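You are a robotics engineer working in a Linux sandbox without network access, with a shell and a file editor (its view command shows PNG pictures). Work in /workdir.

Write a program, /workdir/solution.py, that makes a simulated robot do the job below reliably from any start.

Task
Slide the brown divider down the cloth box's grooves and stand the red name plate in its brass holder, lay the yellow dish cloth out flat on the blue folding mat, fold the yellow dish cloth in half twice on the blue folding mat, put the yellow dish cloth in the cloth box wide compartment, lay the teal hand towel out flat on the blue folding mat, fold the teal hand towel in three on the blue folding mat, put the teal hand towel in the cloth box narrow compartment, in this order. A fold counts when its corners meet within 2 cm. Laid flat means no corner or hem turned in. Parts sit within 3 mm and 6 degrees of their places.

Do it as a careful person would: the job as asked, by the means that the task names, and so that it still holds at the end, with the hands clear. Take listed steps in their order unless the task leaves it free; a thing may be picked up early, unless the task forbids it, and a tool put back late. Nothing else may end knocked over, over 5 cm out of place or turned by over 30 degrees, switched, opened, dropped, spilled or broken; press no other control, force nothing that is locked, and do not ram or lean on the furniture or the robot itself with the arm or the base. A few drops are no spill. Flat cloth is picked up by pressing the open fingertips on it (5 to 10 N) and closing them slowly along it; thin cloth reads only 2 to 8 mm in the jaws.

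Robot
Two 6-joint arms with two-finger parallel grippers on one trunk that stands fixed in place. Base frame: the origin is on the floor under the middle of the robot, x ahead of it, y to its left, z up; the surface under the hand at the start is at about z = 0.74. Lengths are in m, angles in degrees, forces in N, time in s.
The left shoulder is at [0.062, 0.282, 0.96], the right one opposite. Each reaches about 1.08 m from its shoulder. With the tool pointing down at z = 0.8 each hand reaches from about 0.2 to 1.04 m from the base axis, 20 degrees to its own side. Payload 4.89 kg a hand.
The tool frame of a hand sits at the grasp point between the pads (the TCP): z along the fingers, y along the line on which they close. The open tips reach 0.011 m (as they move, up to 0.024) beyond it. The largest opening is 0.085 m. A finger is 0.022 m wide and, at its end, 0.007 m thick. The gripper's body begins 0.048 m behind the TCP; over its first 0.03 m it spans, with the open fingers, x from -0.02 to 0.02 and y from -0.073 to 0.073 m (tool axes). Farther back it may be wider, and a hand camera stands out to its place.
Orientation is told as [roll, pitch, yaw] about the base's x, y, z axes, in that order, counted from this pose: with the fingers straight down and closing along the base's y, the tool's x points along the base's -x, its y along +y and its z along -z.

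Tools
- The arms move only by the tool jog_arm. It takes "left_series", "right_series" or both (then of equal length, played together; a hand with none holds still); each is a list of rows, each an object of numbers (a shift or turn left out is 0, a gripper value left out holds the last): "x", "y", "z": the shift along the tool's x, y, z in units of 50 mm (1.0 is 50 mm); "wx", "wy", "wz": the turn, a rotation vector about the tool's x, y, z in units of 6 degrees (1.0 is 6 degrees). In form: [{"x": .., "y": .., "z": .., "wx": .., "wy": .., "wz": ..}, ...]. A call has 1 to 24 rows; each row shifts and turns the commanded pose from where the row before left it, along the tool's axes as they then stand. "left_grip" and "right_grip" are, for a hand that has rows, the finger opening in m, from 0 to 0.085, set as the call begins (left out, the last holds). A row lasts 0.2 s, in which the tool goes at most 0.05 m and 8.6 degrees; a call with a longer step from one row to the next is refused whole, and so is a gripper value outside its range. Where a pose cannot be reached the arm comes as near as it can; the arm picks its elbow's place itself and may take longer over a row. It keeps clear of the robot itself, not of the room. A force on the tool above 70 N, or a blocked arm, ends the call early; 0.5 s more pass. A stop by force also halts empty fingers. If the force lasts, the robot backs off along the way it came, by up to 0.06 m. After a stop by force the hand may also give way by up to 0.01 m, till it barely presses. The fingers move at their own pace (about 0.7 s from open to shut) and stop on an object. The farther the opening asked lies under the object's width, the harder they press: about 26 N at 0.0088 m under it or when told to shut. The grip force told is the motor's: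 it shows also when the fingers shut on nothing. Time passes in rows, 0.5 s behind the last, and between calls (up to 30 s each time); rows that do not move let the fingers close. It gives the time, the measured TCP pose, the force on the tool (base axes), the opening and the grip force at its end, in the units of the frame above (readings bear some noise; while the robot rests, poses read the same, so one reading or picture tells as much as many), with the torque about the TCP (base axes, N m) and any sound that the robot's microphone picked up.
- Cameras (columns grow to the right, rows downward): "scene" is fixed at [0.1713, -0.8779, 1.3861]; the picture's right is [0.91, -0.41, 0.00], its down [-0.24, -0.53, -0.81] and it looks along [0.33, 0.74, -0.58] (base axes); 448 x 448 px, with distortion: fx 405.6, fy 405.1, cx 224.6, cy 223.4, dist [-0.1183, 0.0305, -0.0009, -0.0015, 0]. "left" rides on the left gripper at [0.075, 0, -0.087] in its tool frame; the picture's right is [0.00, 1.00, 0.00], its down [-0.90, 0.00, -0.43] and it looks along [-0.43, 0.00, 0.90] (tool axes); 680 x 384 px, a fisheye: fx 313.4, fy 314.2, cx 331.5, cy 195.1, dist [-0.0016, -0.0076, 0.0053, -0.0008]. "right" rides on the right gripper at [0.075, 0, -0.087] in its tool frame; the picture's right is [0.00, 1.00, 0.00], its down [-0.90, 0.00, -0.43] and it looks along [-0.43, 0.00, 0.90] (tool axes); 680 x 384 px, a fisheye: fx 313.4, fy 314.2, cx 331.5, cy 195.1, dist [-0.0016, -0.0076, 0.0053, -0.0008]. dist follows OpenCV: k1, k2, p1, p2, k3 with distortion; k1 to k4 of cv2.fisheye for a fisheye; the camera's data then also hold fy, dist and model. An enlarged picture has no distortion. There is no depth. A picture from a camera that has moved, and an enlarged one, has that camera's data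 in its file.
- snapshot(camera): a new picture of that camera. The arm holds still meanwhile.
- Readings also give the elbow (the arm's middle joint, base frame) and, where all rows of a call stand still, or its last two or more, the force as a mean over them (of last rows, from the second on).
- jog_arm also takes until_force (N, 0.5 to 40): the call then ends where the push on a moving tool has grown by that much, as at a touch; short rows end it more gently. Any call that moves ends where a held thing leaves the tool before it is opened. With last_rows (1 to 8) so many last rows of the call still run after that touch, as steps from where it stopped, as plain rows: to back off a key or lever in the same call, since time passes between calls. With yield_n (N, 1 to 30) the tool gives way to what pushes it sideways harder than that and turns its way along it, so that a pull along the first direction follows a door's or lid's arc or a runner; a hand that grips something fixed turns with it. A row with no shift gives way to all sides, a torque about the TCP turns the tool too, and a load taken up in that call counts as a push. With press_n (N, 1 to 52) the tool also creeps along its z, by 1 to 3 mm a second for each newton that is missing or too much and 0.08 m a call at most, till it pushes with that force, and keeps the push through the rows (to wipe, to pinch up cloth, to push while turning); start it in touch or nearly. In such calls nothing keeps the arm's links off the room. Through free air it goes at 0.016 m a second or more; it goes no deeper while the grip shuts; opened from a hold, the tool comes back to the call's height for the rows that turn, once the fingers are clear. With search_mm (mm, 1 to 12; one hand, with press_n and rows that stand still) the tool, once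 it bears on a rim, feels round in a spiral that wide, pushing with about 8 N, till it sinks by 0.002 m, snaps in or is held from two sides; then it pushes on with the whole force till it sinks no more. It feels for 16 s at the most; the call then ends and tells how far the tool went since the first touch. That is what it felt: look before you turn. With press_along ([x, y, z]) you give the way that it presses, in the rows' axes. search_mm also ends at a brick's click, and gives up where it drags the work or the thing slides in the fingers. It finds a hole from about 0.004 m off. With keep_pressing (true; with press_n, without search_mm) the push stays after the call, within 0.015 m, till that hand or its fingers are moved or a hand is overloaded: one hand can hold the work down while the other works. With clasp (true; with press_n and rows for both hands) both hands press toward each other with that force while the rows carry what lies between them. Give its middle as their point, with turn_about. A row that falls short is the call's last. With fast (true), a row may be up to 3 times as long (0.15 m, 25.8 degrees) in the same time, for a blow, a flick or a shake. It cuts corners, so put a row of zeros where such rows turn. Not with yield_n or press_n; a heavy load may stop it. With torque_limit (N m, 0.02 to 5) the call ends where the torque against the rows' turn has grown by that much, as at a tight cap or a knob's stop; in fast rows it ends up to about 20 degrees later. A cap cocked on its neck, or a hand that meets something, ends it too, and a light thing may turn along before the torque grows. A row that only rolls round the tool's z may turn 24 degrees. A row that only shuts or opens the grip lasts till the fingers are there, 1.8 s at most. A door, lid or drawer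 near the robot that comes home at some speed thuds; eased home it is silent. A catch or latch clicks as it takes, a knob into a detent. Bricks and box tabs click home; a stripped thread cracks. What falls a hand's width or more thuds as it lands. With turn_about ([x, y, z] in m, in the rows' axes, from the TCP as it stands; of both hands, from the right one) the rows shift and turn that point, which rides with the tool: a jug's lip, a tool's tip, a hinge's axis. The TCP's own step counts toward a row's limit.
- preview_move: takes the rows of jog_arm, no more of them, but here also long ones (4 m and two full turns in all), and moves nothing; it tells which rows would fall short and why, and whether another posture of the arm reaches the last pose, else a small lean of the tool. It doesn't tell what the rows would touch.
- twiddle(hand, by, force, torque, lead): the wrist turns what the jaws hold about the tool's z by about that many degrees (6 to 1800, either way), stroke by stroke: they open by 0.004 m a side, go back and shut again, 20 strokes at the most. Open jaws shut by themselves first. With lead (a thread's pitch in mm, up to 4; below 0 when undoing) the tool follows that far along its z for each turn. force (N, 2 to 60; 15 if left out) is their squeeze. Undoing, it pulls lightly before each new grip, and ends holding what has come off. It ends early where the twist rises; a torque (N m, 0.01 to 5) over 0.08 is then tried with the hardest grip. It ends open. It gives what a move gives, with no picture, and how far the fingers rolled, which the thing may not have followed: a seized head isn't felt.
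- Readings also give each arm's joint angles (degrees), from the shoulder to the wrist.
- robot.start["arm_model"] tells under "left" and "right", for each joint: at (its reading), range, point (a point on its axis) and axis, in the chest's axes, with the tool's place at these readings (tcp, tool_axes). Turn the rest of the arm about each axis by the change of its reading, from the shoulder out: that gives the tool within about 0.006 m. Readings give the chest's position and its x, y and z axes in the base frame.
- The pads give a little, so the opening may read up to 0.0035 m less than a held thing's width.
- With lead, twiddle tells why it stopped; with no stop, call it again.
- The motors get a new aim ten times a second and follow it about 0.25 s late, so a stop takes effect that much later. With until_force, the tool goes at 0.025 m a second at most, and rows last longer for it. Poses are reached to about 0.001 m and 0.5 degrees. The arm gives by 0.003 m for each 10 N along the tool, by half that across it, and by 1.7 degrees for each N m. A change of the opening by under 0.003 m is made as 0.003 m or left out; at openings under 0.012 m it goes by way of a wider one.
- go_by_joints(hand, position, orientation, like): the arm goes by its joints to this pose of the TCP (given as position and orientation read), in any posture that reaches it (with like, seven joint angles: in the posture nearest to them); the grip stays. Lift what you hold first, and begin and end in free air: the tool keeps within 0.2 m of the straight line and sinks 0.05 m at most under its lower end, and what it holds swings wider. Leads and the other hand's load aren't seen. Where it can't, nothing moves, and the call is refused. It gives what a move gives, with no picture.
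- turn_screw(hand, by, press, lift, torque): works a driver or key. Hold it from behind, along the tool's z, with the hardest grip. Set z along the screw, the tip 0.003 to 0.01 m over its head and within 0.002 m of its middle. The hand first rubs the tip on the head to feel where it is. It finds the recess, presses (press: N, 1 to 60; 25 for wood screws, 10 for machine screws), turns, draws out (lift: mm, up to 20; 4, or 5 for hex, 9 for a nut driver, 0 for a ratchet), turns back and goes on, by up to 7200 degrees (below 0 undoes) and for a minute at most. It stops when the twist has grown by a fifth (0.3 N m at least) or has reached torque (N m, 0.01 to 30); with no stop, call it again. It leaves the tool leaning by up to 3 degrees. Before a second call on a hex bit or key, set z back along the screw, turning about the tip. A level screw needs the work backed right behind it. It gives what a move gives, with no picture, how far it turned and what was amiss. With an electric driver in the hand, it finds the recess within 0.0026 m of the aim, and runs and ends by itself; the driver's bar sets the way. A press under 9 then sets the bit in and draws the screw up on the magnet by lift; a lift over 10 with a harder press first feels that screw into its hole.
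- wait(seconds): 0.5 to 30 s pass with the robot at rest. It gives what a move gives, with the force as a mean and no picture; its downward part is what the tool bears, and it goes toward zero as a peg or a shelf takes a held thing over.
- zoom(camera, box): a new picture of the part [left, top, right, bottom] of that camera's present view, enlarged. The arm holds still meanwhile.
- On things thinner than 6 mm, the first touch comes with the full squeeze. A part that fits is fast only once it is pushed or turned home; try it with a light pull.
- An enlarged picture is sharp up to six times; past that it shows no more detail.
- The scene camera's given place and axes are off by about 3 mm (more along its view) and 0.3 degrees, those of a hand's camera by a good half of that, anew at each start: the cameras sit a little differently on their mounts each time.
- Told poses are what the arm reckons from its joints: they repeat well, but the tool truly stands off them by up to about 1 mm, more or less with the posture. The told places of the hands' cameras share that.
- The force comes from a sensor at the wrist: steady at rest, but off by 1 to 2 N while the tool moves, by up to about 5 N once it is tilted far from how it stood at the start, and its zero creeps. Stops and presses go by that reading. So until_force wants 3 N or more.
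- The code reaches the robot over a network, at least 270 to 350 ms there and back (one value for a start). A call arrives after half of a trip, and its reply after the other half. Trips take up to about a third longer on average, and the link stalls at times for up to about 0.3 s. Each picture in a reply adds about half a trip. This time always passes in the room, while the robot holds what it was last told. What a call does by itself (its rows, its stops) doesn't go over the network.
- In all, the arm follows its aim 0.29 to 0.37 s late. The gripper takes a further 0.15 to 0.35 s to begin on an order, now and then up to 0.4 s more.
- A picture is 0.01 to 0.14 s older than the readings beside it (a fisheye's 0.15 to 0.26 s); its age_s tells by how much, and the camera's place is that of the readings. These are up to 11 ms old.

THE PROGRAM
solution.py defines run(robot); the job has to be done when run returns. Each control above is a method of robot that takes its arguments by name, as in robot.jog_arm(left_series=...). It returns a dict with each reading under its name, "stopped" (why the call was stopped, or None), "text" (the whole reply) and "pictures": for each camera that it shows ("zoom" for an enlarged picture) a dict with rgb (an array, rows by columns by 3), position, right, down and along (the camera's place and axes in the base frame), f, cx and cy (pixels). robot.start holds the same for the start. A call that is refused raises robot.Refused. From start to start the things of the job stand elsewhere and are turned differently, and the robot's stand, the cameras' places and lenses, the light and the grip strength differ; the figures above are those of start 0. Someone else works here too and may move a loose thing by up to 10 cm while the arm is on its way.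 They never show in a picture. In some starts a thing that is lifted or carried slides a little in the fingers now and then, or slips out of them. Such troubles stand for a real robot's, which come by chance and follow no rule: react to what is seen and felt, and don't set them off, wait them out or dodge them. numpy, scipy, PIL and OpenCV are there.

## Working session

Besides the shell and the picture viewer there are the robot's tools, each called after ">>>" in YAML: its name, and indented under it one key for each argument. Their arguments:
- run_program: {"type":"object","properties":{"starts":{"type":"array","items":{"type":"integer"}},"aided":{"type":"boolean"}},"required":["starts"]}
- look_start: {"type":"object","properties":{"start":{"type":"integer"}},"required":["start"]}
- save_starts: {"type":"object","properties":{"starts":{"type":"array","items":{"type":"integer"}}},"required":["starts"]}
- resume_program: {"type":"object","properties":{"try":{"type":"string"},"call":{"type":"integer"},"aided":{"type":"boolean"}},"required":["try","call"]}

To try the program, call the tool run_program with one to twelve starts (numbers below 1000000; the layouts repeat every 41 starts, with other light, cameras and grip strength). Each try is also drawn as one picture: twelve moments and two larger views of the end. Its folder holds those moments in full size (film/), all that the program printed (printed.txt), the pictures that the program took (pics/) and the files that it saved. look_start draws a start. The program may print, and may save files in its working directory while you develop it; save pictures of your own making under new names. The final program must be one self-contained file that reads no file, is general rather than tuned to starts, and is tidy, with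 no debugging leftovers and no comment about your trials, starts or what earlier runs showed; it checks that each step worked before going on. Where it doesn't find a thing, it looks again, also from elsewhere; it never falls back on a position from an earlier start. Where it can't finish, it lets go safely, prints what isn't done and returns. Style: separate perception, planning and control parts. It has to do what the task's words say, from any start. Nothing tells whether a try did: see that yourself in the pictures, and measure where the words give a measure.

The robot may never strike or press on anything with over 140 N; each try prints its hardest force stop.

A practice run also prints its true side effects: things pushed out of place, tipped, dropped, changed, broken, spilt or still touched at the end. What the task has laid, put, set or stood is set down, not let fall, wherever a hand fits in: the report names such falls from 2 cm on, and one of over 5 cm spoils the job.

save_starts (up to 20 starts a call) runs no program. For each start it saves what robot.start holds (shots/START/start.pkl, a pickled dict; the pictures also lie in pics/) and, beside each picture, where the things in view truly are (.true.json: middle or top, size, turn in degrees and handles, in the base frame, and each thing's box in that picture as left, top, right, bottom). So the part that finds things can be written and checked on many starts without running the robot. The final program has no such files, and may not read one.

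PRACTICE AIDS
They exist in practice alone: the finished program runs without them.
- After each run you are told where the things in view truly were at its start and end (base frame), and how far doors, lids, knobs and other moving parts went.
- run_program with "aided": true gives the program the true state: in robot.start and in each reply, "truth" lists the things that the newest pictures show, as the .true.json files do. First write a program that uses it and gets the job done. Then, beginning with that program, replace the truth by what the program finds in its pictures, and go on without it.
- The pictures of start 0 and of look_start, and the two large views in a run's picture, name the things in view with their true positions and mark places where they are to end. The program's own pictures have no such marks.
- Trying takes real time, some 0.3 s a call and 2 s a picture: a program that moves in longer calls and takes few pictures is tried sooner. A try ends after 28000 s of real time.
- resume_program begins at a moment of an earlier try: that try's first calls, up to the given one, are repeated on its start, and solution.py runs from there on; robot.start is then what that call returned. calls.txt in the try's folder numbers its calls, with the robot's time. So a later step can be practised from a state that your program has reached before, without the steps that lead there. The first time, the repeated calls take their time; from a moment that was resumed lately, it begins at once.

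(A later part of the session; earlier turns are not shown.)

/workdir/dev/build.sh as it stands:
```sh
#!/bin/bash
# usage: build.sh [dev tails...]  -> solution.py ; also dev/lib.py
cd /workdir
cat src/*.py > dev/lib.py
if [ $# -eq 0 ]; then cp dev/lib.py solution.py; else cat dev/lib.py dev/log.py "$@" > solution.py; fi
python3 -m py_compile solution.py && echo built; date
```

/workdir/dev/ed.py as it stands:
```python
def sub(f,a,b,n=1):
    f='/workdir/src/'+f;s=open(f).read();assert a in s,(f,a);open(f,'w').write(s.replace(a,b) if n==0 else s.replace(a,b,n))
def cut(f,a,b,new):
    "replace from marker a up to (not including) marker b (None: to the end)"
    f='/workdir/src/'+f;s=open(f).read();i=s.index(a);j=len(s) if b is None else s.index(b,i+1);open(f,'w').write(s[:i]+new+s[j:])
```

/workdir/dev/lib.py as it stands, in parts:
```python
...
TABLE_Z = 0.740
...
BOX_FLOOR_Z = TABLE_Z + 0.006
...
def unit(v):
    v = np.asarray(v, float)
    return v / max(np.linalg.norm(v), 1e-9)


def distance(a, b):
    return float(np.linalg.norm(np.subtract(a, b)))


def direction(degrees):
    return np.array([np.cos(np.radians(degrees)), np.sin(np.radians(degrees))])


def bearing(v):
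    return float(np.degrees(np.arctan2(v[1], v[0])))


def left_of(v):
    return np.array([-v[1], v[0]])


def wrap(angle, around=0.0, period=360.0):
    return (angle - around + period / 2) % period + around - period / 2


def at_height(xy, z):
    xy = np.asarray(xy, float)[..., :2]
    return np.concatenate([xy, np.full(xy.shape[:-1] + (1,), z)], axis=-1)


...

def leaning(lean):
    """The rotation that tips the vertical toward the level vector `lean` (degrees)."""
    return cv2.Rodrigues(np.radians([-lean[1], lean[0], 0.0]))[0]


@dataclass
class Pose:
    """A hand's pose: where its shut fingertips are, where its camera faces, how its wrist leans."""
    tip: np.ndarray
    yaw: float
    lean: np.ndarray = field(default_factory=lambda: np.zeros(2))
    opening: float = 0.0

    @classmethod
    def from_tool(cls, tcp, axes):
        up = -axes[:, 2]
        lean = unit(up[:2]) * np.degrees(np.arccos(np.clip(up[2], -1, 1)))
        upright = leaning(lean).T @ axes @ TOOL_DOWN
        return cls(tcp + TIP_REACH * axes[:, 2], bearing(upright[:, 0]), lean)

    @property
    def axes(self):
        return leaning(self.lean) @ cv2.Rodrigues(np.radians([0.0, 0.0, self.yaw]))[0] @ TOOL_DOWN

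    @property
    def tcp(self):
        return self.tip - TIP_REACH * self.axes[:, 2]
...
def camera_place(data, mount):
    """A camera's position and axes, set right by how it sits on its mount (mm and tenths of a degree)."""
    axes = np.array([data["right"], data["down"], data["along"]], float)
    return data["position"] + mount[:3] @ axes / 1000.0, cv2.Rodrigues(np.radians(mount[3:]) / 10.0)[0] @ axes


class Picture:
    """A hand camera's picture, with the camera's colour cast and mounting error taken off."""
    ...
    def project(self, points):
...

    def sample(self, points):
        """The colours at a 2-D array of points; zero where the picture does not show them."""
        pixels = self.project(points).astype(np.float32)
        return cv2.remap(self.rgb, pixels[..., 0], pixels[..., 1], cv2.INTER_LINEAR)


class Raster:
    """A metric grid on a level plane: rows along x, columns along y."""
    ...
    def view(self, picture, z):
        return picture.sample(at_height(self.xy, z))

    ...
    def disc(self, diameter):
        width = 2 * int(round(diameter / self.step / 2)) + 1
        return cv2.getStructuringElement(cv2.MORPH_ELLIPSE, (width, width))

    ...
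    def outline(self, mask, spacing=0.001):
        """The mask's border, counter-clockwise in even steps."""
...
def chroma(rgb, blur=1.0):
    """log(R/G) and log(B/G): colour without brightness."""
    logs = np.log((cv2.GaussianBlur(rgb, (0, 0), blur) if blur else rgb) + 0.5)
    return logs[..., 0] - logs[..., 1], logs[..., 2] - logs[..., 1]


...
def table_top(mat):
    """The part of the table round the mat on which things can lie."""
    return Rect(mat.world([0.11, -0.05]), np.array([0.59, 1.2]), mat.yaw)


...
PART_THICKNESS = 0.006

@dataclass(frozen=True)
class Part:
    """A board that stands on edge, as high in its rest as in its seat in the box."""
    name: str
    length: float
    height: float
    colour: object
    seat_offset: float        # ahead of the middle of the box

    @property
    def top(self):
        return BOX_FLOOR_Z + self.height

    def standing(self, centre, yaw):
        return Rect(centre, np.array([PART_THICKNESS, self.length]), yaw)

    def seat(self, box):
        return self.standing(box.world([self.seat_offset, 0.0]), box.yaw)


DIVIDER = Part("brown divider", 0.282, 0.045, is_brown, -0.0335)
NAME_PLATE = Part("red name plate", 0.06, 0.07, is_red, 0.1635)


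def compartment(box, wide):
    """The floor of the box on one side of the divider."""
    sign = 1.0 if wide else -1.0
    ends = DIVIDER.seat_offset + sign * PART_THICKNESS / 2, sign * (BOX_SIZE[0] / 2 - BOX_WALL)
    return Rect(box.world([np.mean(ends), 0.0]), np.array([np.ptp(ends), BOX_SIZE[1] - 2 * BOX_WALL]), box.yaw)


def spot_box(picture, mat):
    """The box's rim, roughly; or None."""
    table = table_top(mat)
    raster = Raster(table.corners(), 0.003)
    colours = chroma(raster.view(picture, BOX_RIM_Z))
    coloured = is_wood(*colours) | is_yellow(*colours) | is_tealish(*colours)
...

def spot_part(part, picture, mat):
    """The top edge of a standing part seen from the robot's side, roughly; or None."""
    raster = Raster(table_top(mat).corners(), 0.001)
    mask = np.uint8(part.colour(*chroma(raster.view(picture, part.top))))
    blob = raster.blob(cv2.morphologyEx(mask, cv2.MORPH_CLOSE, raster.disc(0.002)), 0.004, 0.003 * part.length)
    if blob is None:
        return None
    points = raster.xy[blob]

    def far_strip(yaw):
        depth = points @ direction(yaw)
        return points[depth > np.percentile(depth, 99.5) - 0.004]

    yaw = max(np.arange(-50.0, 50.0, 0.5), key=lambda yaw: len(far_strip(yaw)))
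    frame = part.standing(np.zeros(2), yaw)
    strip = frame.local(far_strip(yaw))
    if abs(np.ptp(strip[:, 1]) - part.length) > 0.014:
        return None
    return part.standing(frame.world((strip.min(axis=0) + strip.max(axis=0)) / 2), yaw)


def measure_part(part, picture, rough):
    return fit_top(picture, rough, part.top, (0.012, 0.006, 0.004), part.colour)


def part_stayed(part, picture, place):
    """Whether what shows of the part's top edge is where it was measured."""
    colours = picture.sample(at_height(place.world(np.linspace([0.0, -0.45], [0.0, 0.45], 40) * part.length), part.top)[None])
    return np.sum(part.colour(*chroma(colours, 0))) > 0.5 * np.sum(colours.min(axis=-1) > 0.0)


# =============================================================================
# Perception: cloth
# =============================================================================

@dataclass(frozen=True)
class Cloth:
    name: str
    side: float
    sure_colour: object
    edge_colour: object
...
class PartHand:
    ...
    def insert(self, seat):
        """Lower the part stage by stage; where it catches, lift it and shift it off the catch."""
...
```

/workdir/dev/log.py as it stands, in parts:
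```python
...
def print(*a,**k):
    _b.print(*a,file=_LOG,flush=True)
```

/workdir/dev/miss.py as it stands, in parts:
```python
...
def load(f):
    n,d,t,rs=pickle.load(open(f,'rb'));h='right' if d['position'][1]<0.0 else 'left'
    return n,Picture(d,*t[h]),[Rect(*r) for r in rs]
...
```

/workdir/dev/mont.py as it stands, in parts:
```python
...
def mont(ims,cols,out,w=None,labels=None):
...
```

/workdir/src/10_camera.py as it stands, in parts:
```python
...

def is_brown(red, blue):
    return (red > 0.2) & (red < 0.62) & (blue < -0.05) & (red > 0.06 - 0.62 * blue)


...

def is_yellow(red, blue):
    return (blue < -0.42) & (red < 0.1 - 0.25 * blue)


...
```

View /tmp/m.png

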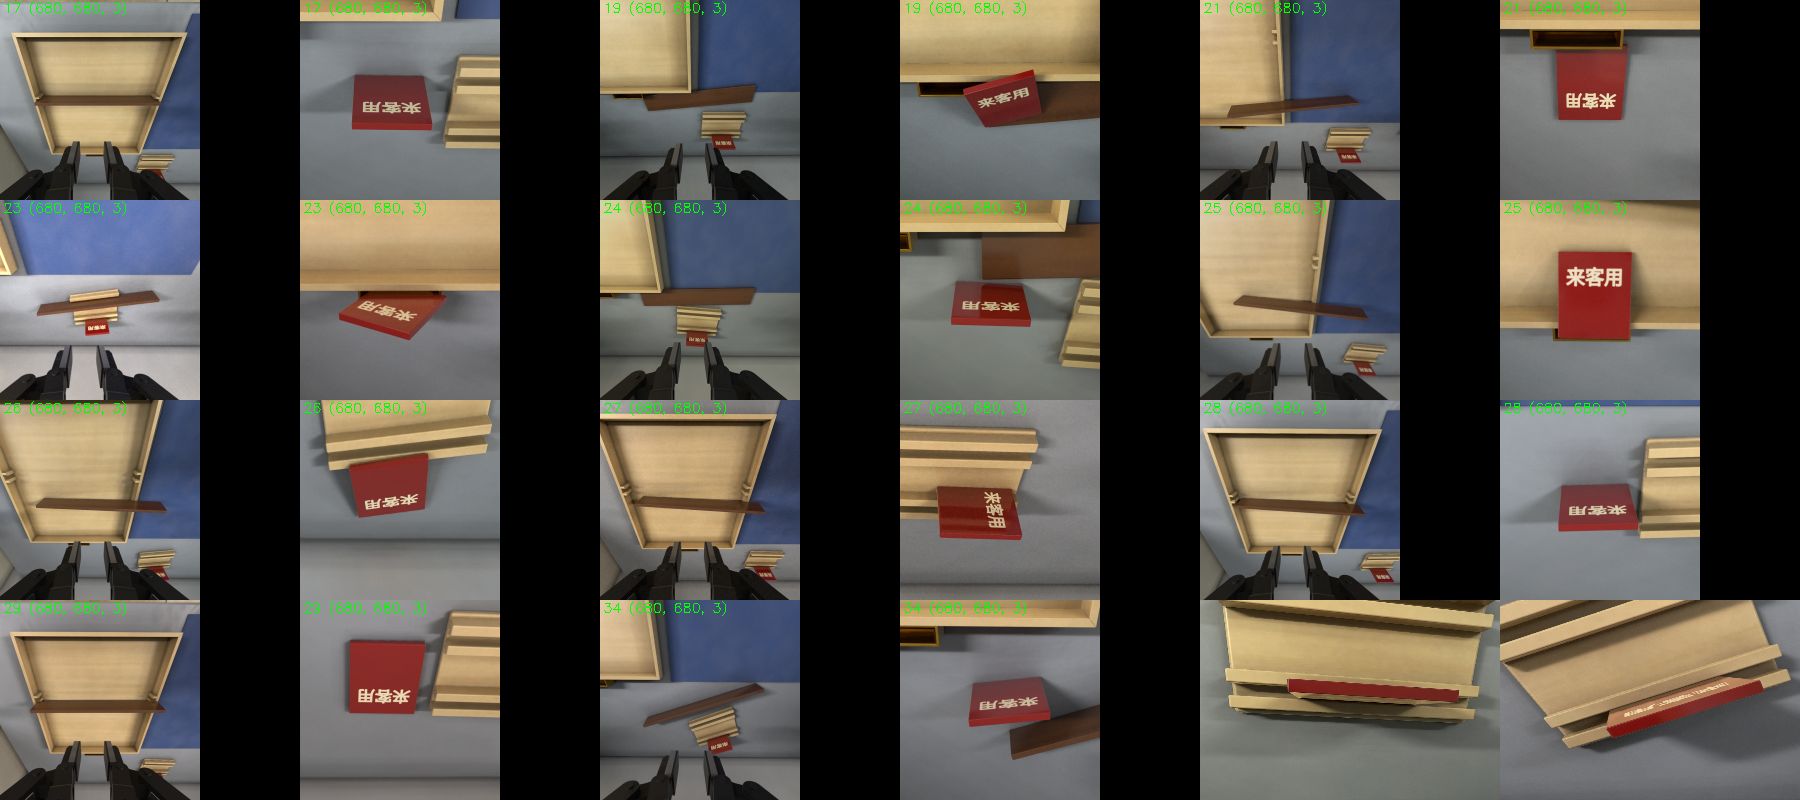

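```bash
cd /workdir && cp -r src /tmp/src_033 && python3 - <<'E'
import sys;sys.path.insert(0,'dev')
from ed import *
open('src/00_head.py','a').write('''@dataclass
class Frame:
    """Where a rigid thing is: its middle, and its axes as columns."""
    centre: np.ndarray
    axes: np.ndarray

    def world(self, local):
        return self.centre + np.asarray(local, float) @ self.axes.T

    def local(self, world):
        return (np.asarray(world, float) - self.centre) @ self.axes

    def moved(self, shift=(0.0, 0.0, 0.0), turn=(0.0, 0.0, 0.0)):
        """Shifted along its own axes and turned about them."""
        return Frame(self.world(shift), self.axes @ rotation(turn))

    def raised(self, z):
        return Frame(self.centre + [0.0, 0.0, z], self.axes)


''')
sub('00_head.py','''def leaning(lean):
    """The rotation that tips the vertical toward the level vector `lean` (degrees)."""
    return cv2.Rodrigues(np.radians([-lean[1], lean[0], 0.0]))[0]
''','''def rotation(vector):
    return cv2.Rodrigues(np.radians(np.asarray(vector, float)))[0]


def leaning(lean):
    """The rotation that tips the vertical toward the level vector `lean` (degrees)."""
    return rotation([-lean[1], lean[0], 0.0])
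''')
sub('00_head.py','cv2.Rodrigues(np.radians([0.0, 0.0, self.yaw]))[0]','rotation([0.0, 0.0, self.yaw])')
sub('10_camera.py','cv2.Rodrigues(np.radians(mount[3:]) / 10.0)[0]','rotation(np.divide(mount[3:], 10.0))')
sub('10_camera.py','''    def sample(self, points):''','''    def rays(self, pixels):
        """The lines of sight through pixels of an enlarged picture."""
        return at_height((pixels - self.middle) / self.focal, 1.0) @ self.axes

    def sample(self, points):''')
cut('13_parts.py','@dataclass(frozen=True)\nclass Part','def compartment','''@dataclass(frozen=True)
class Part:
    """A board that is to stand on edge in the box. Its axes run through it, along it and up it."""
    name: str
    length: float
    height: float
    colour: object
    seat_offset: float        # ahead of the middle of the box
    lettering: float = 0.0    # above the middle of both faces

    @property
    def size(self):
        return np.array([PART_THICKNESS, self.length, self.height])

    def corners(self, frame):
        return frame.world(np.array(list(product((-0.5, 0.5), repeat=3))) * self.size)

    def alike(self, frame):
        """The frames in which the part looks just as in this one."""
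        turns = [(0, 0, 0), (0, 0, 180)] + ([] if self.lettering else [(180, 0, 0), (0, 180, 0)])
        return [frame.moved(turn=turn) for turn in turns]

    def seat(self, box):
        return Frame(at_height(box.world([self.seat_offset, 0.0]), BOX_FLOOR_Z + self.height / 2),
                     rotation([0.0, 0.0, box.yaw]))

    def offset(self, frame, other):
        """How far the part's corners are apart between two frames, at most."""
        return min(np.linalg.norm(self.corners(alike) - self.corners(other), axis=1).max() for alike in self.alike(frame))


DIVIDER = Part("brown divider", 0.282, 0.045, is_brown, -0.0335)
NAME_PLATE = Part("red name plate", 0.06, 0.07, is_red, 0.1635, lettering=0.018)


''')
cut('13_parts.py','def spot_part',None,'''def spot_part(part, picture, mat):
    """The rough outline of a part anywhere on the table; or None."""
    raster = Raster(table_top(mat).corners(), 0.002)
    mask = np.uint8(part.colour(*chroma(raster.view(picture, TABLE_Z + 0.025), 0.5)))
    blob = raster.blob(cv2.morphologyEx(mask, cv2.MORPH_CLOSE, raster.disc(0.004)), 0.004, 0.005 * part.length)
    return None if blob is None else raster.outline(blob, 0.005)


class Silhouette:
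    """The outline of a part in an enlarged picture, and the middle of its lettering."""

    def __init__(self, part, picture):
        self.part, self.picture = part, picture
        mask = cv2.morphologyEx(np.uint8(part.colour(*chroma(picture.rgb))), cv2.MORPH_OPEN, np.ones((3, 3), np.uint8))
        borders, _ = cv2.findContours(mask, cv2.RETR_EXTERNAL, cv2.CHAIN_APPROX_NONE)
        self.outline = max(borders, key=cv2.contourArea, default=np.zeros((1, 1, 2), np.int32))[:, 0]
        self.area = cv2.contourArea(self.outline)
        inside = cv2.erode(cv2.fillConvexPoly(np.zeros_like(mask), cv2.convexHull(self.outline), 1), np.ones((15, 15), np.uint8))
        letters = np.argwhere(inside > mask)[:, ::-1]
        self.lettering = letters.mean(axis=0) if part.lettering and len(letters) > 0.04 * self.area else None

    def scale(self, frame):
        """Metres to a pixel at the part."""
        return (frame.centre - self.picture.position) @ self.picture.axes[2] / self.picture.focal[0]

    def tangent_planes(self):
        """The outward normals of planes through the camera that touch the outline all round."""
        ways = direction(np.arange(0.0, 360.0, 10.0)).T
        touch = self.outline[np.argmax(self.outline @ ways.T, axis=0)]
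        normals = np.cross(self.picture.rays(touch + left_of(ways.T).T), self.picture.rays(touch))
        return normals / np.linalg.norm(normals, axis=1, keepdims=True)

    def errors(self, frame):
        """How far the outline runs outside that which the part has in this frame."""
        corners = self.picture.project(self.part.corners(frame))
        corners = corners[cv2.convexHull(np.float32(corners), returnPoints=False)[:, 0]]
        outward = np.array([-left_of(unit(side)) for side in np.roll(corners, -1, axis=0) - corners])
        return self.scale(frame) * np.max(self.outline[::5] @ outward.T - np.sum(corners * outward, axis=1), axis=1)

    def lettering_error(self, frame):
        if self.lettering is None:
            return 0.0
        return self.scale(frame) * distance(self.picture.project(frame.world([0.0, 0.0, self.part.lettering])), self.lettering)


def fit_frame(frame, errors, loss, scale):
    """The frame near the given one that makes the errors small, allowing for an outline that is seen too wide."""
    def weighed(p):
        return np.r_[1000.0 * errors(frame.moved(p[:3] / 1000.0, p[3:6])) - p[6], 2.0 * p[6]]

    best = least_squares(weighed, np.zeros(7), loss=loss, f_scale=1000.0 * scale, max_nfev=40, ftol=1e-4).x
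    return frame.moved(best[:3] / 1000.0, best[3:6])


def measure_part(part, pictures):
    """The Frame of a part, however it stands or lies, from its outline in several pictures; or None."""
    views = [view for view in (Silhouette(part, picture) for picture in pictures) if view.area > 1500]
    if len(views) < 2:
        return None
    normals = np.vstack([view.tangent_planes() for view in views])
    levels = np.sum(normals * np.repeat([view.picture.position for view in views], len(normals) // len(views), axis=0), axis=1)
    centre = np.linalg.lstsq(np.column_stack([normals, np.ones(len(normals))]), levels, rcond=None)[0][:3]

    def slack(frame):
        return levels - normals @ frame.centre - np.abs(normals @ frame.axes) @ part.size / 2

    def errors(frame):
        return np.concatenate([view.errors(frame) for view in views])

    def misfit(frame):
        return np.mean(np.log1p((errors(frame) / 0.0005) ** 2)) + 20.0 * max(view.lettering_error(frame) for view in views)

    guesses = []
    for axes in Rotation.create_group("I").as_matrix()[::2]:
        guess = fit_frame(Frame(centre, axes), slack, "soft_l1", 0.002)
        if all(distance(slack(guess), slack(other)) > 0.005 for other in guesses):
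            guesses.append(guess)
    guesses.sort(key=lambda guess: np.abs(slack(guess)).sum())
    fits = [fit_frame(guess.moved(shift), errors, "cauchy", 0.0005)
            for guess in guesses[:4] for shift in ([0.0, 0.0, 0.0], -0.008 * guess.axes[2])]
    best = min((alike for fit in fits for alike in part.alike(fit)), key=misfit)
    return best if np.mean(np.abs(errors(best)) < 0.001) > 0.5 else None


def part_stayed(part, picture, frame):
    """Whether what shows of the part's upper side is where it was measured."""
    top = part.corners(frame)[np.argsort(part.corners(frame)[:, 2])[4:]].mean(axis=0)
    colours = picture.sample((top + np.linspace(-0.4, 0.4, 40)[:, None] * part.length * frame.axes[:, 1])[None])
    return np.sum(part.colour(*chroma(colours, 0))) > 0.5 * np.sum(colours.min(axis=-1) > 0.0)


''')
E
dev/build.sh >/dev/null; cat > dev/r4.py <<'E'
import sys,pickle,glob,time;sys.path.insert(0,'/workdir/dev')
from lib import *
from mont import mont
ims=[]
sel=sys.argv[1:]
for f in sorted(glob.glob('runs/033_*/parts.pkl')):
    o=pickle.load(open(f,'rb'));s=f.split('start')[1][:2]
    for k,(n,t,pics,c) in enumerate(o['sets']):
        if sel and s+'.%d'%k not in sel: continue
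        part=DIVIDER if n[0]=='b' else NAME_PLATE
        ps=[Picture(d,o['cast']['right'],o['mount']['right']) for d in pics]
        t0=time.time();fr=measure_part(part,ps)
        if fr is None: print(s,k,n[0],'None')
        else:
            e=np.concatenate([Silhouette(part,p).errors(fr) for p in ps]);z=part.corners(fr)[:,2]
            print(s,k,n[0],'d',((fr.centre-t['centre'])*1000).round(1),'yaw %.1f'%wrap(bearing(fr.axes[:,1])-t['yaw'],period=180),'tilt %.1f/%d'%(np.degrees(np.arccos(fr.axes[2,2] if part.lettering else abs(fr.axes[2,2]))),t['tilt']),'z',((np.array([z.min(),z.max()])-t['foot_top_z'])*1000).round(1),'in %.2f med %.2f'%(np.mean(abs(e)<0.001),np.median(e)*1000),'%.1fs'%(time.time()-t0))
        if sel:
            for p in ps:
                im=np.clip(p.rgb*(215/np.percentile(p.rgb,99)),0,255).astype(np.uint8)[:,:,::-1].copy();v=Silhouette(part,p)
                cv2.polylines(im,[v.outline],True,(0,255,0),1)
                if fr is not None: cv2.polylines(im,[np.int32(cv2.convexHull(np.float32(p.project(part.corners(fr)))))],True,(255,255,0),1)
                x,y,w,h=cv2.boundingRect(v.outline);y0=int(np.clip(y+h/2-150,0,380));ims.append(cv2.resize(im[y0:y0+300],(544,240),interpolation=cv2.INTER_AREA))
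if ims: mont(ims,3,'/tmp/m.png')
E
python3 dev/r4.py
```

```text
17 0 b d [ 4.1 -0.   0.3] yaw 0.4 tilt 9.9/0 z [-0.4 -0. ] in 0.63 med -0.37 0.5s
17 1 b None
17 2 r None
17 3 r d [7.7 1.2 0.2] yaw 0.8 tilt 168.1/0 z [-1.3  1.7] in 0.66 med -0.21 1.3s
19 0 b d [ 3.5  2.  -0.9] yaw 0.6 tilt 5.8/0 z [-2.2 -0.6] in 0.54 med -0.22 0.7s
19 1 b d [0.6 2.3 2.8] yaw 0.2 tilt 81.6/92 z [-0.4  5. ] in 0.76 med -0.51 1.3s
19 2 r None
19 3 r d [0.7 2.1 0.2] yaw 0.2 tilt 126.5/54 z [-0.6  1.1] in 0.90 med -0.43 0.9s
20 0 b d [6.7 4.7 0.4] yaw 0.1 tilt 18.7/0 z [-0.4  0.3] in 0.63 med 0.18 1.0s
21 0 b d [ 3.7  0.9 -1.8] yaw -0.1 tilt 4.9/0 z [-2.8 -1.9] in 0.72 med -0.25 0.7s
21 1 b None
21 2 r None
21 3 r d [ 2.3 -2.4 14.8] yaw -89.5 tilt 129.9/90 z [-13.9  43.4] in 0.53 med -0.05 0.9s
23 0 b d [ 3.5  2.4 -1.2] yaw 0.1 tilt 8.7/0 z [-2.  -1.3] in 0.52 med -0.44 0.8s
23 1 b d [ 3.   2.1 -0.5] yaw 0.2 tilt 8.1/0 z [-1.2 -0.7] in 0.52 med -0.61 0.8s
23 2 r d [12.   2.9  1.4] yaw -0.7 tilt 159.4/0 z [1.9 0.8] in 0.72 med -0.66 1.2s
23 3 r None
24 0 b None
24 1 b d [0.6 1.  0.2] yaw 0.0 tilt 80.4/87 z [-3.   2.3] in 0.70 med -0.77 0.7s
24 2 r d [5.2 0.3 1.9] yaw -0.2 tilt 8.3/0 z [1.6 2.1] in 0.69 med -0.61 1.2s
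24 3 r d [1.  0.5 0.6] yaw 0.2 tilt 178.3/0 z [0.2 0.9] in 0.72 med -0.60 1.2s
25 0 b None
25 1 b None
25 2 r None
25 3 r d [1.9 0.9 3.8] yaw -1.7 tilt 123.3/122 z [1.8 5.9] in 0.72 med -0.72 0.7s
26 0 b d [ 5.2  2.2 -0.1] yaw -0.5 tilt 10.2/0 z [-1.  -0.3] in 0.62 med -0.50 0.7s
26 1 b None
26 2 r d [14.7  5.6  2.1] yaw -56.5 tilt 103.4/0 z [1.  3.2] in 0.53 med -0.48 1.3s
26 3 r d [0.7 0.5 3.8] yaw -0.2 tilt 73.0/106 z [3.3 4.4] in 0.63 med -0.92 1.2s
27 0 b d [ 4.1  2.3 -1.8] yaw 0.2 tilt 4.1/0 z [-3.1 -1.5] in 0.51 med -0.63 0.9s
27 1 b None
27 2 r d [18.9  1.6  4.4] yaw 0.6 tilt 29.0/0 z [7.2 1.6] in 0.62 med -0.69 1.3s
27 3 r None
28 0 b d [ 4.3  1.2 -1.3] yaw -0.1 tilt 3.9/0 z [-2.  -1.6] in 0.69 med -0.33 1.1s
28 1 b None
28 2 r d [10.3  0.3  1.4] yaw -0.4 tilt 166.3/0 z [1.6 1.2] in 0.68 med -0.59 1.2s
28 3 r d [4.7 1.7 1.5] yaw -0.5 tilt 175.4/0 z [1.1 1.8] in 0.75 med -0.56 0.9s
29 0 b d [ 2.  -0.6 -1. ] yaw 0.0 tilt 2.8/0 z [-1.8 -1.2] in 0.54 med -0.83 0.8s
29 1 b None
29 2 r d [-22.7   1.3  53.4] yaw 0.4 tilt 133.9/0 z [61.7 45.1] in 0.62 med 0.55 1.2s
29 3 r d [ 1.7 -0.1  0.1] yaw -0.0 tilt 88.3/90 z [-1.2  1.4] in 0.81 med -0.41 0.7s
34 0 b d [1.7 2.2 1. ] yaw 0.2 tilt 3.0/0 z [-0.3  1.4] in 0.66 med -0.61 0.7s
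34 1 b None
34 2 r d [6.5 3.2 1.5] yaw 0.0 tilt 9.2/0 z [1.1 2. ] in 0.70 med -0.63 1.1s
34 3 r d [7.9 2.6 1.8] yaw -0.7 tilt 167.6/0 z [1.9 1.7] in 0.78 med -0.41 1.2s
```

```bash
cd /workdir && python3 dev/r4.py 17.0 17.1 17.2 17.3 25.1 28.2 >/dev/null
```

```text
(no output)
```

View /tmp/m.png

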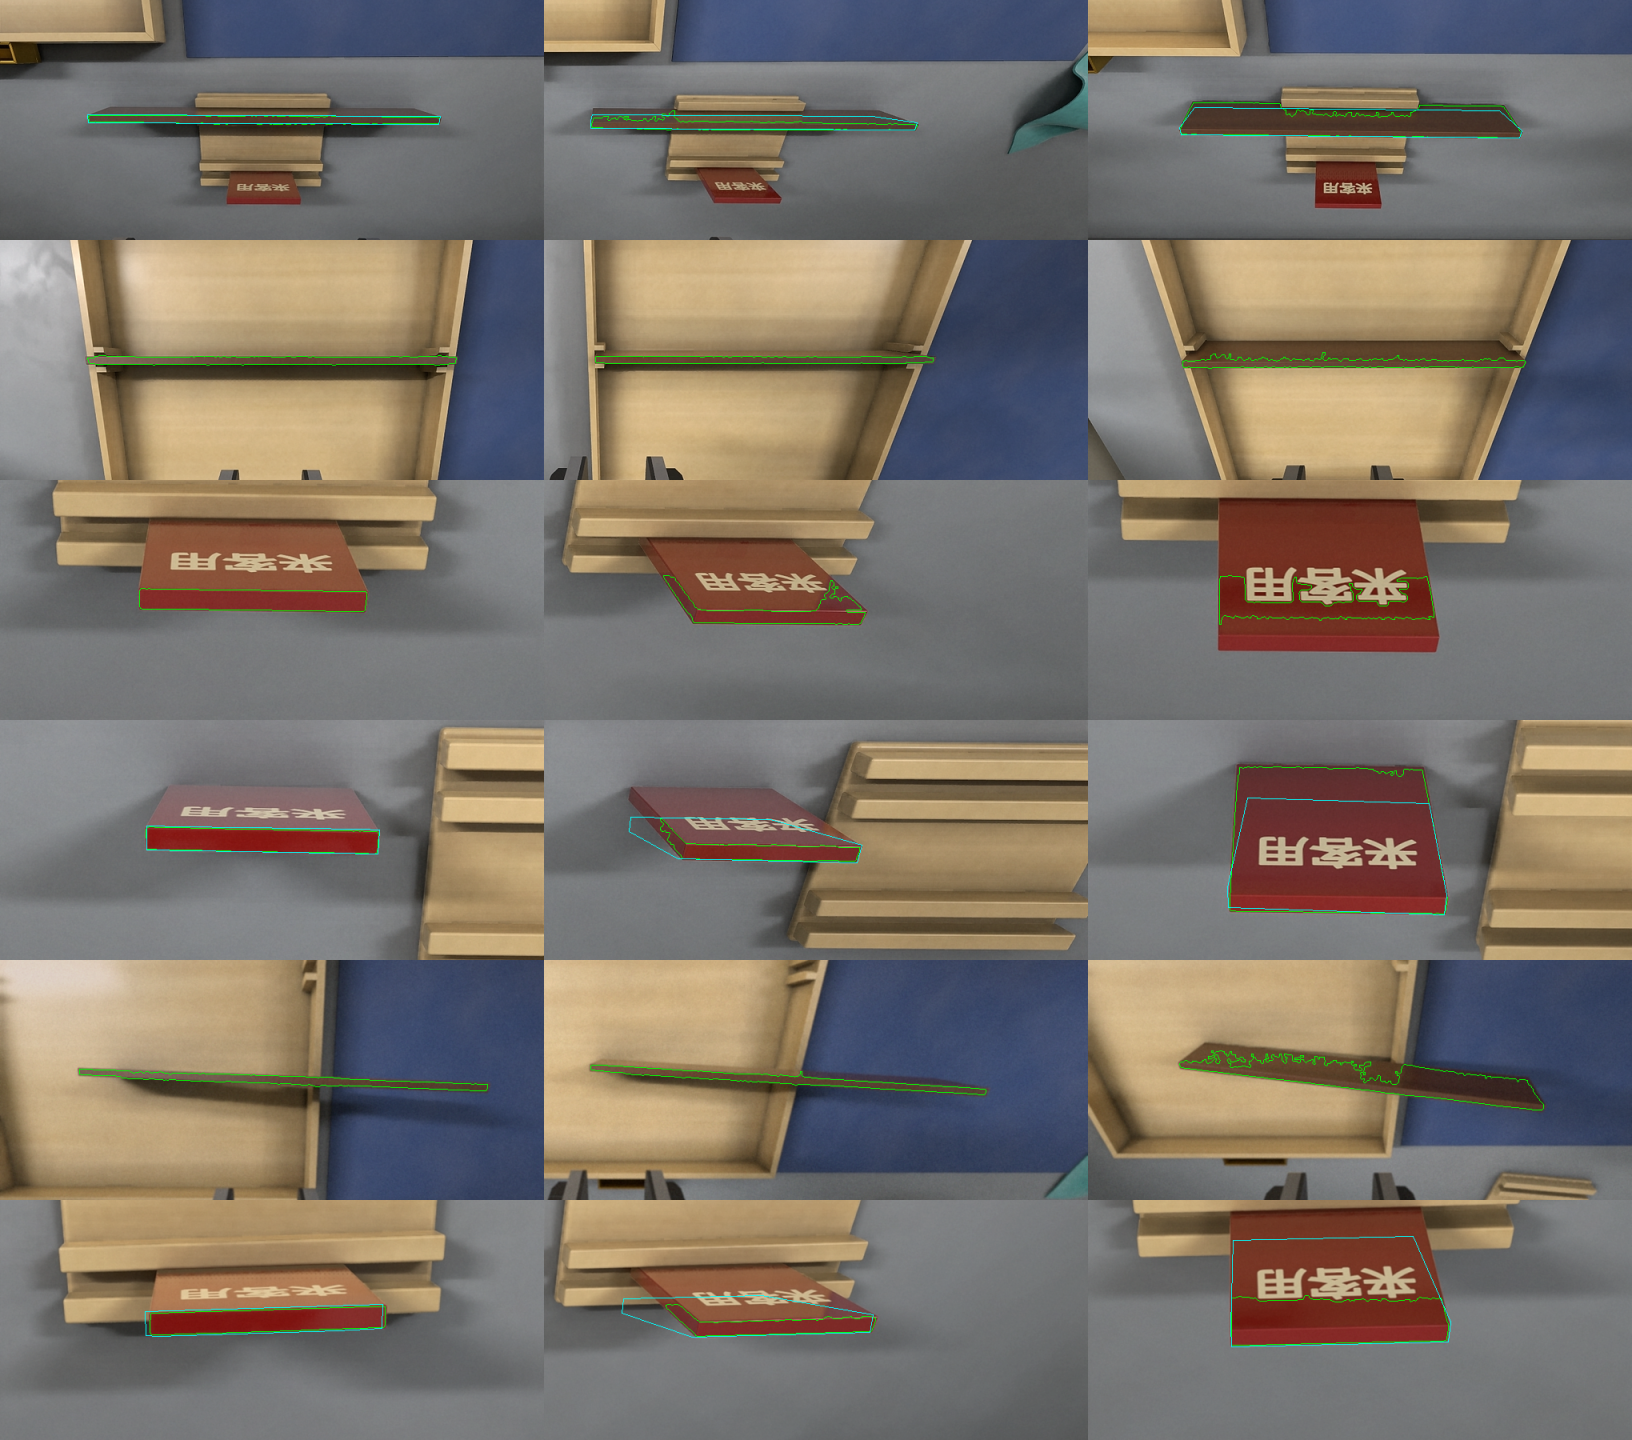

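```bash
cd /workdir && python3 - <<'E'
import sys,pickle,glob,time;sys.path.insert(0,'/workdir/dev')
from lib import *
H={k:np.zeros((300,400)) for k in 'bro'}
def add(k,r,b):
    H[k]+=np.histogram2d(b,r,bins=(300,400),range=((-1.0,0.5),(-0.3,1.7)))[0]
for f in sorted(glob.glob('runs/033_*/parts.pkl')):
    o=pickle.load(open(f,'rb'))
    for k,(n,t,pics,c) in enumerate(o['sets']):
        if t['tilt']!=0: continue
        part=DIVIDER if n[0]=='b' else NAME_PLATE
        fr=Frame(np.array(t['centre'])+[0.002,0.001,0],rotation([0,0,t['yaw']+90]))
        for d in pics:
            p=Picture(d,o['cast']['right'],o['mount']['right']);r,b=chroma(p.rgb)
            c=part.corners(fr);hull=lambda c:cv2.fillConvexPoly(np.zeros(r.shape,np.uint8),np.int32(cv2.convexHull(np.float32(p.project(c)))),1)
            out=(cv2.dilate(hull(c),np.ones((25,25),np.uint8))==0)&(cv2.dilate(hull(c),np.ones((101,101),np.uint8))>0)
            c[:,2]=c[:,2].clip(0.76);m=cv2.erode(hull(c),np.ones((9,9),np.uint8))>0
            add(n[0],r[m],b[m])
            if k!=3: add('o',r[out],b[out])
im=np.stack([np.log1p(H[k]/H[k].sum()*2e5) for k in 'obr'],-1);im=np.clip(im*60,0,255).astype(np.uint8);im=cv2.resize(im,None,fx=3,fy=3,interpolation=0)
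for v in np.arange(-0.2,1.7,0.2): x=int((v+0.3)*600);cv2.line(im,(x,0),(x,900),(70,70,70));cv2.putText(im,'%.1f'%v,(x,12),0,0.45,(255,255,255))
for v in np.arange(-0.8,0.5,0.2): y=int((v+1)*600);cv2.line(im,(0,y),(1200,y),(70,70,70));cv2.putText(im,'%.1f'%v,(0,y),0,0.45,(255,255,255))
cv2.imwrite('/tmp/m.png',im)
E
```

```text
(no output)
```

View /tmp/m.png

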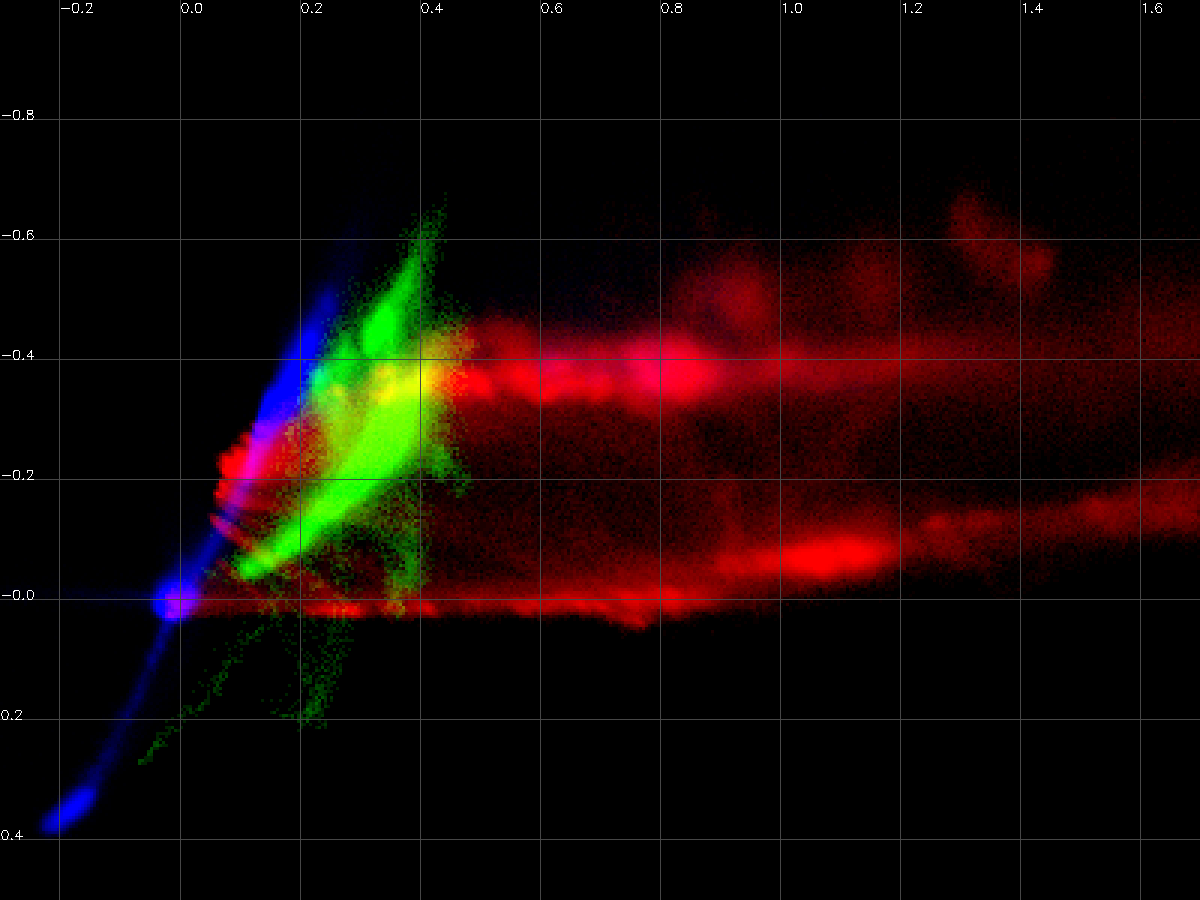

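```bash
cd /workdir && python3 - <<'E'
import sys;sys.path.insert(0,'dev')
from ed import *
cut('10_camera.py','def is_brown','def is_yellow(','''def redness(red, blue):
    """Zero for the table, the mat and the pale wood, in light or shade."""
    return red + 0.48 * blue


def is_brown(red, blue):
    return (redness(red, blue) > 0.075) & (redness(red, blue) < 0.3) & (blue < -0.04)


def is_red(red, blue):
    return redness(red, blue) > 0.38


''')
cut('13_parts.py','        mask = cv2.morphologyEx(np.uint8(part.colour(*chroma(picture.rgb)))','        self.area','''        colours = chroma(picture.rgb)
        excess = redness(*colours) - np.median(redness(*colours))
        strength = cv2.GaussianBlur(picture.rgb[..., 0], (0, 0), 1.0) * (1.0 - np.exp(-excess))
        sharp = cv2.morphologyEx(np.uint8(strength > 0.45 * ndimage.maximum_filter(strength, 7)), cv2.MORPH_CLOSE, np.ones((5, 5)))
        mask = cv2.morphologyEx(sharp & (excess > 0.055), cv2.MORPH_OPEN, np.ones((3, 3)))
        count, labels = cv2.connectedComponents(mask)
        share = np.bincount(labels[part.colour(*colours) & (mask > 0)], minlength=count) ** 2 / np.bincount(labels.ravel())
        self.outline = cv2.findContours(np.uint8(labels == share.argmax()), cv2.RETR_EXTERNAL, cv2.CHAIN_APPROX_NONE)[0][0][:, 0]
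''')
sub('13_parts.py','self.area = cv2.contourArea(self.outline)','self.area = cv2.contourArea(self.outline) * share.any()')
E
dev/build.sh >/dev/null; python3 dev/r4.py
```

```text
17 0 b d [0.4 0.1 1.7] yaw 0.3 tilt 0.7/0 z [1.1 1.3] in 0.69 med -0.46 0.8s
17 1 b d [ 0.1 -0.1  2.3] yaw -0.1 tilt 1.5/0 z [1.7 1.9] in 0.79 med -0.58 0.9s
17 2 r d [ 0.6 -0.5  1.8] yaw 0.5 tilt 178.5/0 z [1.6 2.1] in 0.79 med -0.24 1.2s
17 3 r d [ 0.5 -0.4  1.2] yaw -0.1 tilt 179.9/0 z [1.2 1.2] in 1.00 med -0.21 0.7s
19 0 b d [1.1 1.9 1.9] yaw 0.7 tilt 1.0/0 z [1.1 1.7] in 0.55 med -0.32 0.8s
19 1 b d [0.3 1.4 3.1] yaw 0.5 tilt 86.0/92 z [2.1 3. ] in 0.73 med -0.53 1.1s
19 2 r d [0.7 2.1 1.8] yaw 1.0 tilt 179.2/0 z [1.7 2. ] in 0.78 med -0.35 1.0s
19 3 r None
20 0 b d [0.9 2.5 0.8] yaw 0.3 tilt 1.4/0 z [0.  0.5] in 0.80 med -0.23 1.1s
21 0 b d [2.1 0.4 0.3] yaw -0.2 tilt 1.7/0 z [-0.6  0.1] in 0.70 med -0.13 0.9s
21 1 b d [0.6 0.5 1.2] yaw -0.1 tilt 11.8/12 z [1.3 1. ] in 0.90 med -0.26 1.6s
21 2 r d [1.4 0.1 1.6] yaw 0.0 tilt 179.3/0 z [1.5 1.8] in 0.72 med -0.36 0.9s
21 3 r d [ 1.4 -0.4  1.3] yaw -0.3 tilt 90.4/90 z [0.6 2. ] in 0.71 med -0.18 1.0s
23 0 b d [0.6 1.2 0.3] yaw 0.1 tilt 1.8/0 z [-0.4  0. ] in 0.66 med -0.01 0.9s
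23 1 b d [0.3 1.6 0.4] yaw 0.2 tilt 1.6/0 z [-0.3  0.2] in 0.74 med -0.04 0.8s
23 2 r d [0.2 2.4 0. ] yaw 0.2 tilt 178.3/0 z [-0.2  0.3] in 0.78 med -0.07 1.1s
23 3 r d [-1.3  1.1  1.5] yaw 1.1 tilt 148.9/30 z [2. 2.] in 0.68 med -0.05 0.9s
24 0 b d [0.3 0.4 2. ] yaw -0.3 tilt 1.2/0 z [1.  1.9] in 0.81 med -0.20 0.9s
24 1 b d [-0.2  1.1  0.6] yaw 0.1 tilt 84.0/87 z [-1.1  1.2] in 0.89 med -0.22 0.9s
24 2 r d [0.  0.7 1.6] yaw 0.1 tilt 179.5/0 z [1.4 1.7] in 0.84 med -0.30 0.9s
24 3 r d [-0.1  0.2  0.1] yaw 0.2 tilt 179.8/0 z [0.1 0.2] in 1.00 med -0.19 0.8s
25 0 b d [3.8 0.2 1.6] yaw 0.0 tilt 1.1/0 z [0.7 1.5] in 0.68 med -0.38 1.3s
25 1 b d [2.9 0.5 2. ] yaw -0.1 tilt 10.2/10 z [0.9 2.2] in 0.88 med -0.21 1.1s
25 2 r d [3.5 0.4 2.1] yaw 0.3 tilt 178.4/0 z [1.8 2.3] in 0.79 med -0.22 1.1s
25 3 r d [2.9 0.9 1.8] yaw -0.3 tilt 122.4/122 z [1.3 2.3] in 0.82 med -0.18 0.9s
26 0 b d [1.7 1.7 1. ] yaw -0.4 tilt 1.4/0 z [0.2 0.7] in 0.73 med -0.24 0.9s
26 1 b d [1.4 2.2 0.7] yaw -0.5 tilt 7.8/8 z [0.5 0.9] in 0.87 med -0.35 1.0s
26 2 r d [1.7 1.5 2.5] yaw -0.2 tilt 178.3/0 z [2.2 2.8] in 0.77 med -0.32 1.4s
26 3 r d [1.3 0.6 2.3] yaw 0.0 tilt 73.1/106 z [1.8 2.8] in 0.94 med -0.33 0.9s
27 0 b d [ 3.1  2.2 -0.7] yaw 0.4 tilt 2.4/0 z [-1.4 -1. ] in 0.60 med 0.20 0.8s
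27 1 b d [2.2 2.3 0.3] yaw -0.3 tilt 7.2/7 z [-0.3  0.9] in 0.81 med -0.41 0.9s
27 2 r d [2.8 1.3 1.7] yaw 0.9 tilt 177.4/0 z [1.2 2.2] in 0.78 med -0.32 1.3s
27 3 r d [1.6 1.9 0.5] yaw -45.5 tilt 89.3/90 z [0.1 1. ] in 0.92 med -0.24 1.0s
28 0 b d [2.8 0.7 1.1] yaw -0.1 tilt 0.8/0 z [0.5 0.6] in 0.77 med -0.21 0.8s
28 1 b d [ 2.9  1.5 -0.5] yaw -0.4 tilt 6.9/6 z [-1.4  0.4] in 0.83 med -0.02 0.9s
28 2 r d [ 1.8 -0.4  1.4] yaw -0.4 tilt 179.7/0 z [1.3 1.5] in 0.70 med -0.08 0.8s
28 3 r d [2.1 1.4 0.9] yaw -0.6 tilt 179.9/0 z [0.9 0.9] in 1.00 med -0.21 0.8s
29 0 b d [ 1.1 -0.2  0.2] yaw -0.0 tilt 1.2/0 z [-0.3 -0.2] in 0.74 med -0.17 1.1s
29 1 b d [ 0.2 -1.1  1.4] yaw 0.5 tilt 1.0/0 z [0.3 1.5] in 0.84 med -0.48 1.1s
29 2 r d [ 1.6 -0.   1. ] yaw 0.2 tilt 177.4/0 z [0.7 1.3] in 0.81 med -0.25 1.2s
29 3 r d [ 1.4 -0.1 -0.1] yaw 0.0 tilt 89.2/90 z [-0.6  0.5] in 0.98 med -0.12 1.0s
34 0 b d [1.1 1.6 1.8] yaw 0.1 tilt 2.3/0 z [0.5 2.1] in 0.72 med 0.17 0.9s
34 1 b d [1.3 0.8 3.5] yaw -0.6 tilt 1.0/0 z [2.7 3.3] in 0.97 med -0.33 1.2s
34 2 r d [2.1 1.7 2. ] yaw 0.2 tilt 177.8/0 z [1.7 2.2] in 0.66 med -0.18 1.3s
34 3 r d [0.6 1.6 1.5] yaw -0.8 tilt 179.6/0 z [1.4 1.5] in 0.73 med -0.03 1.3s
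```

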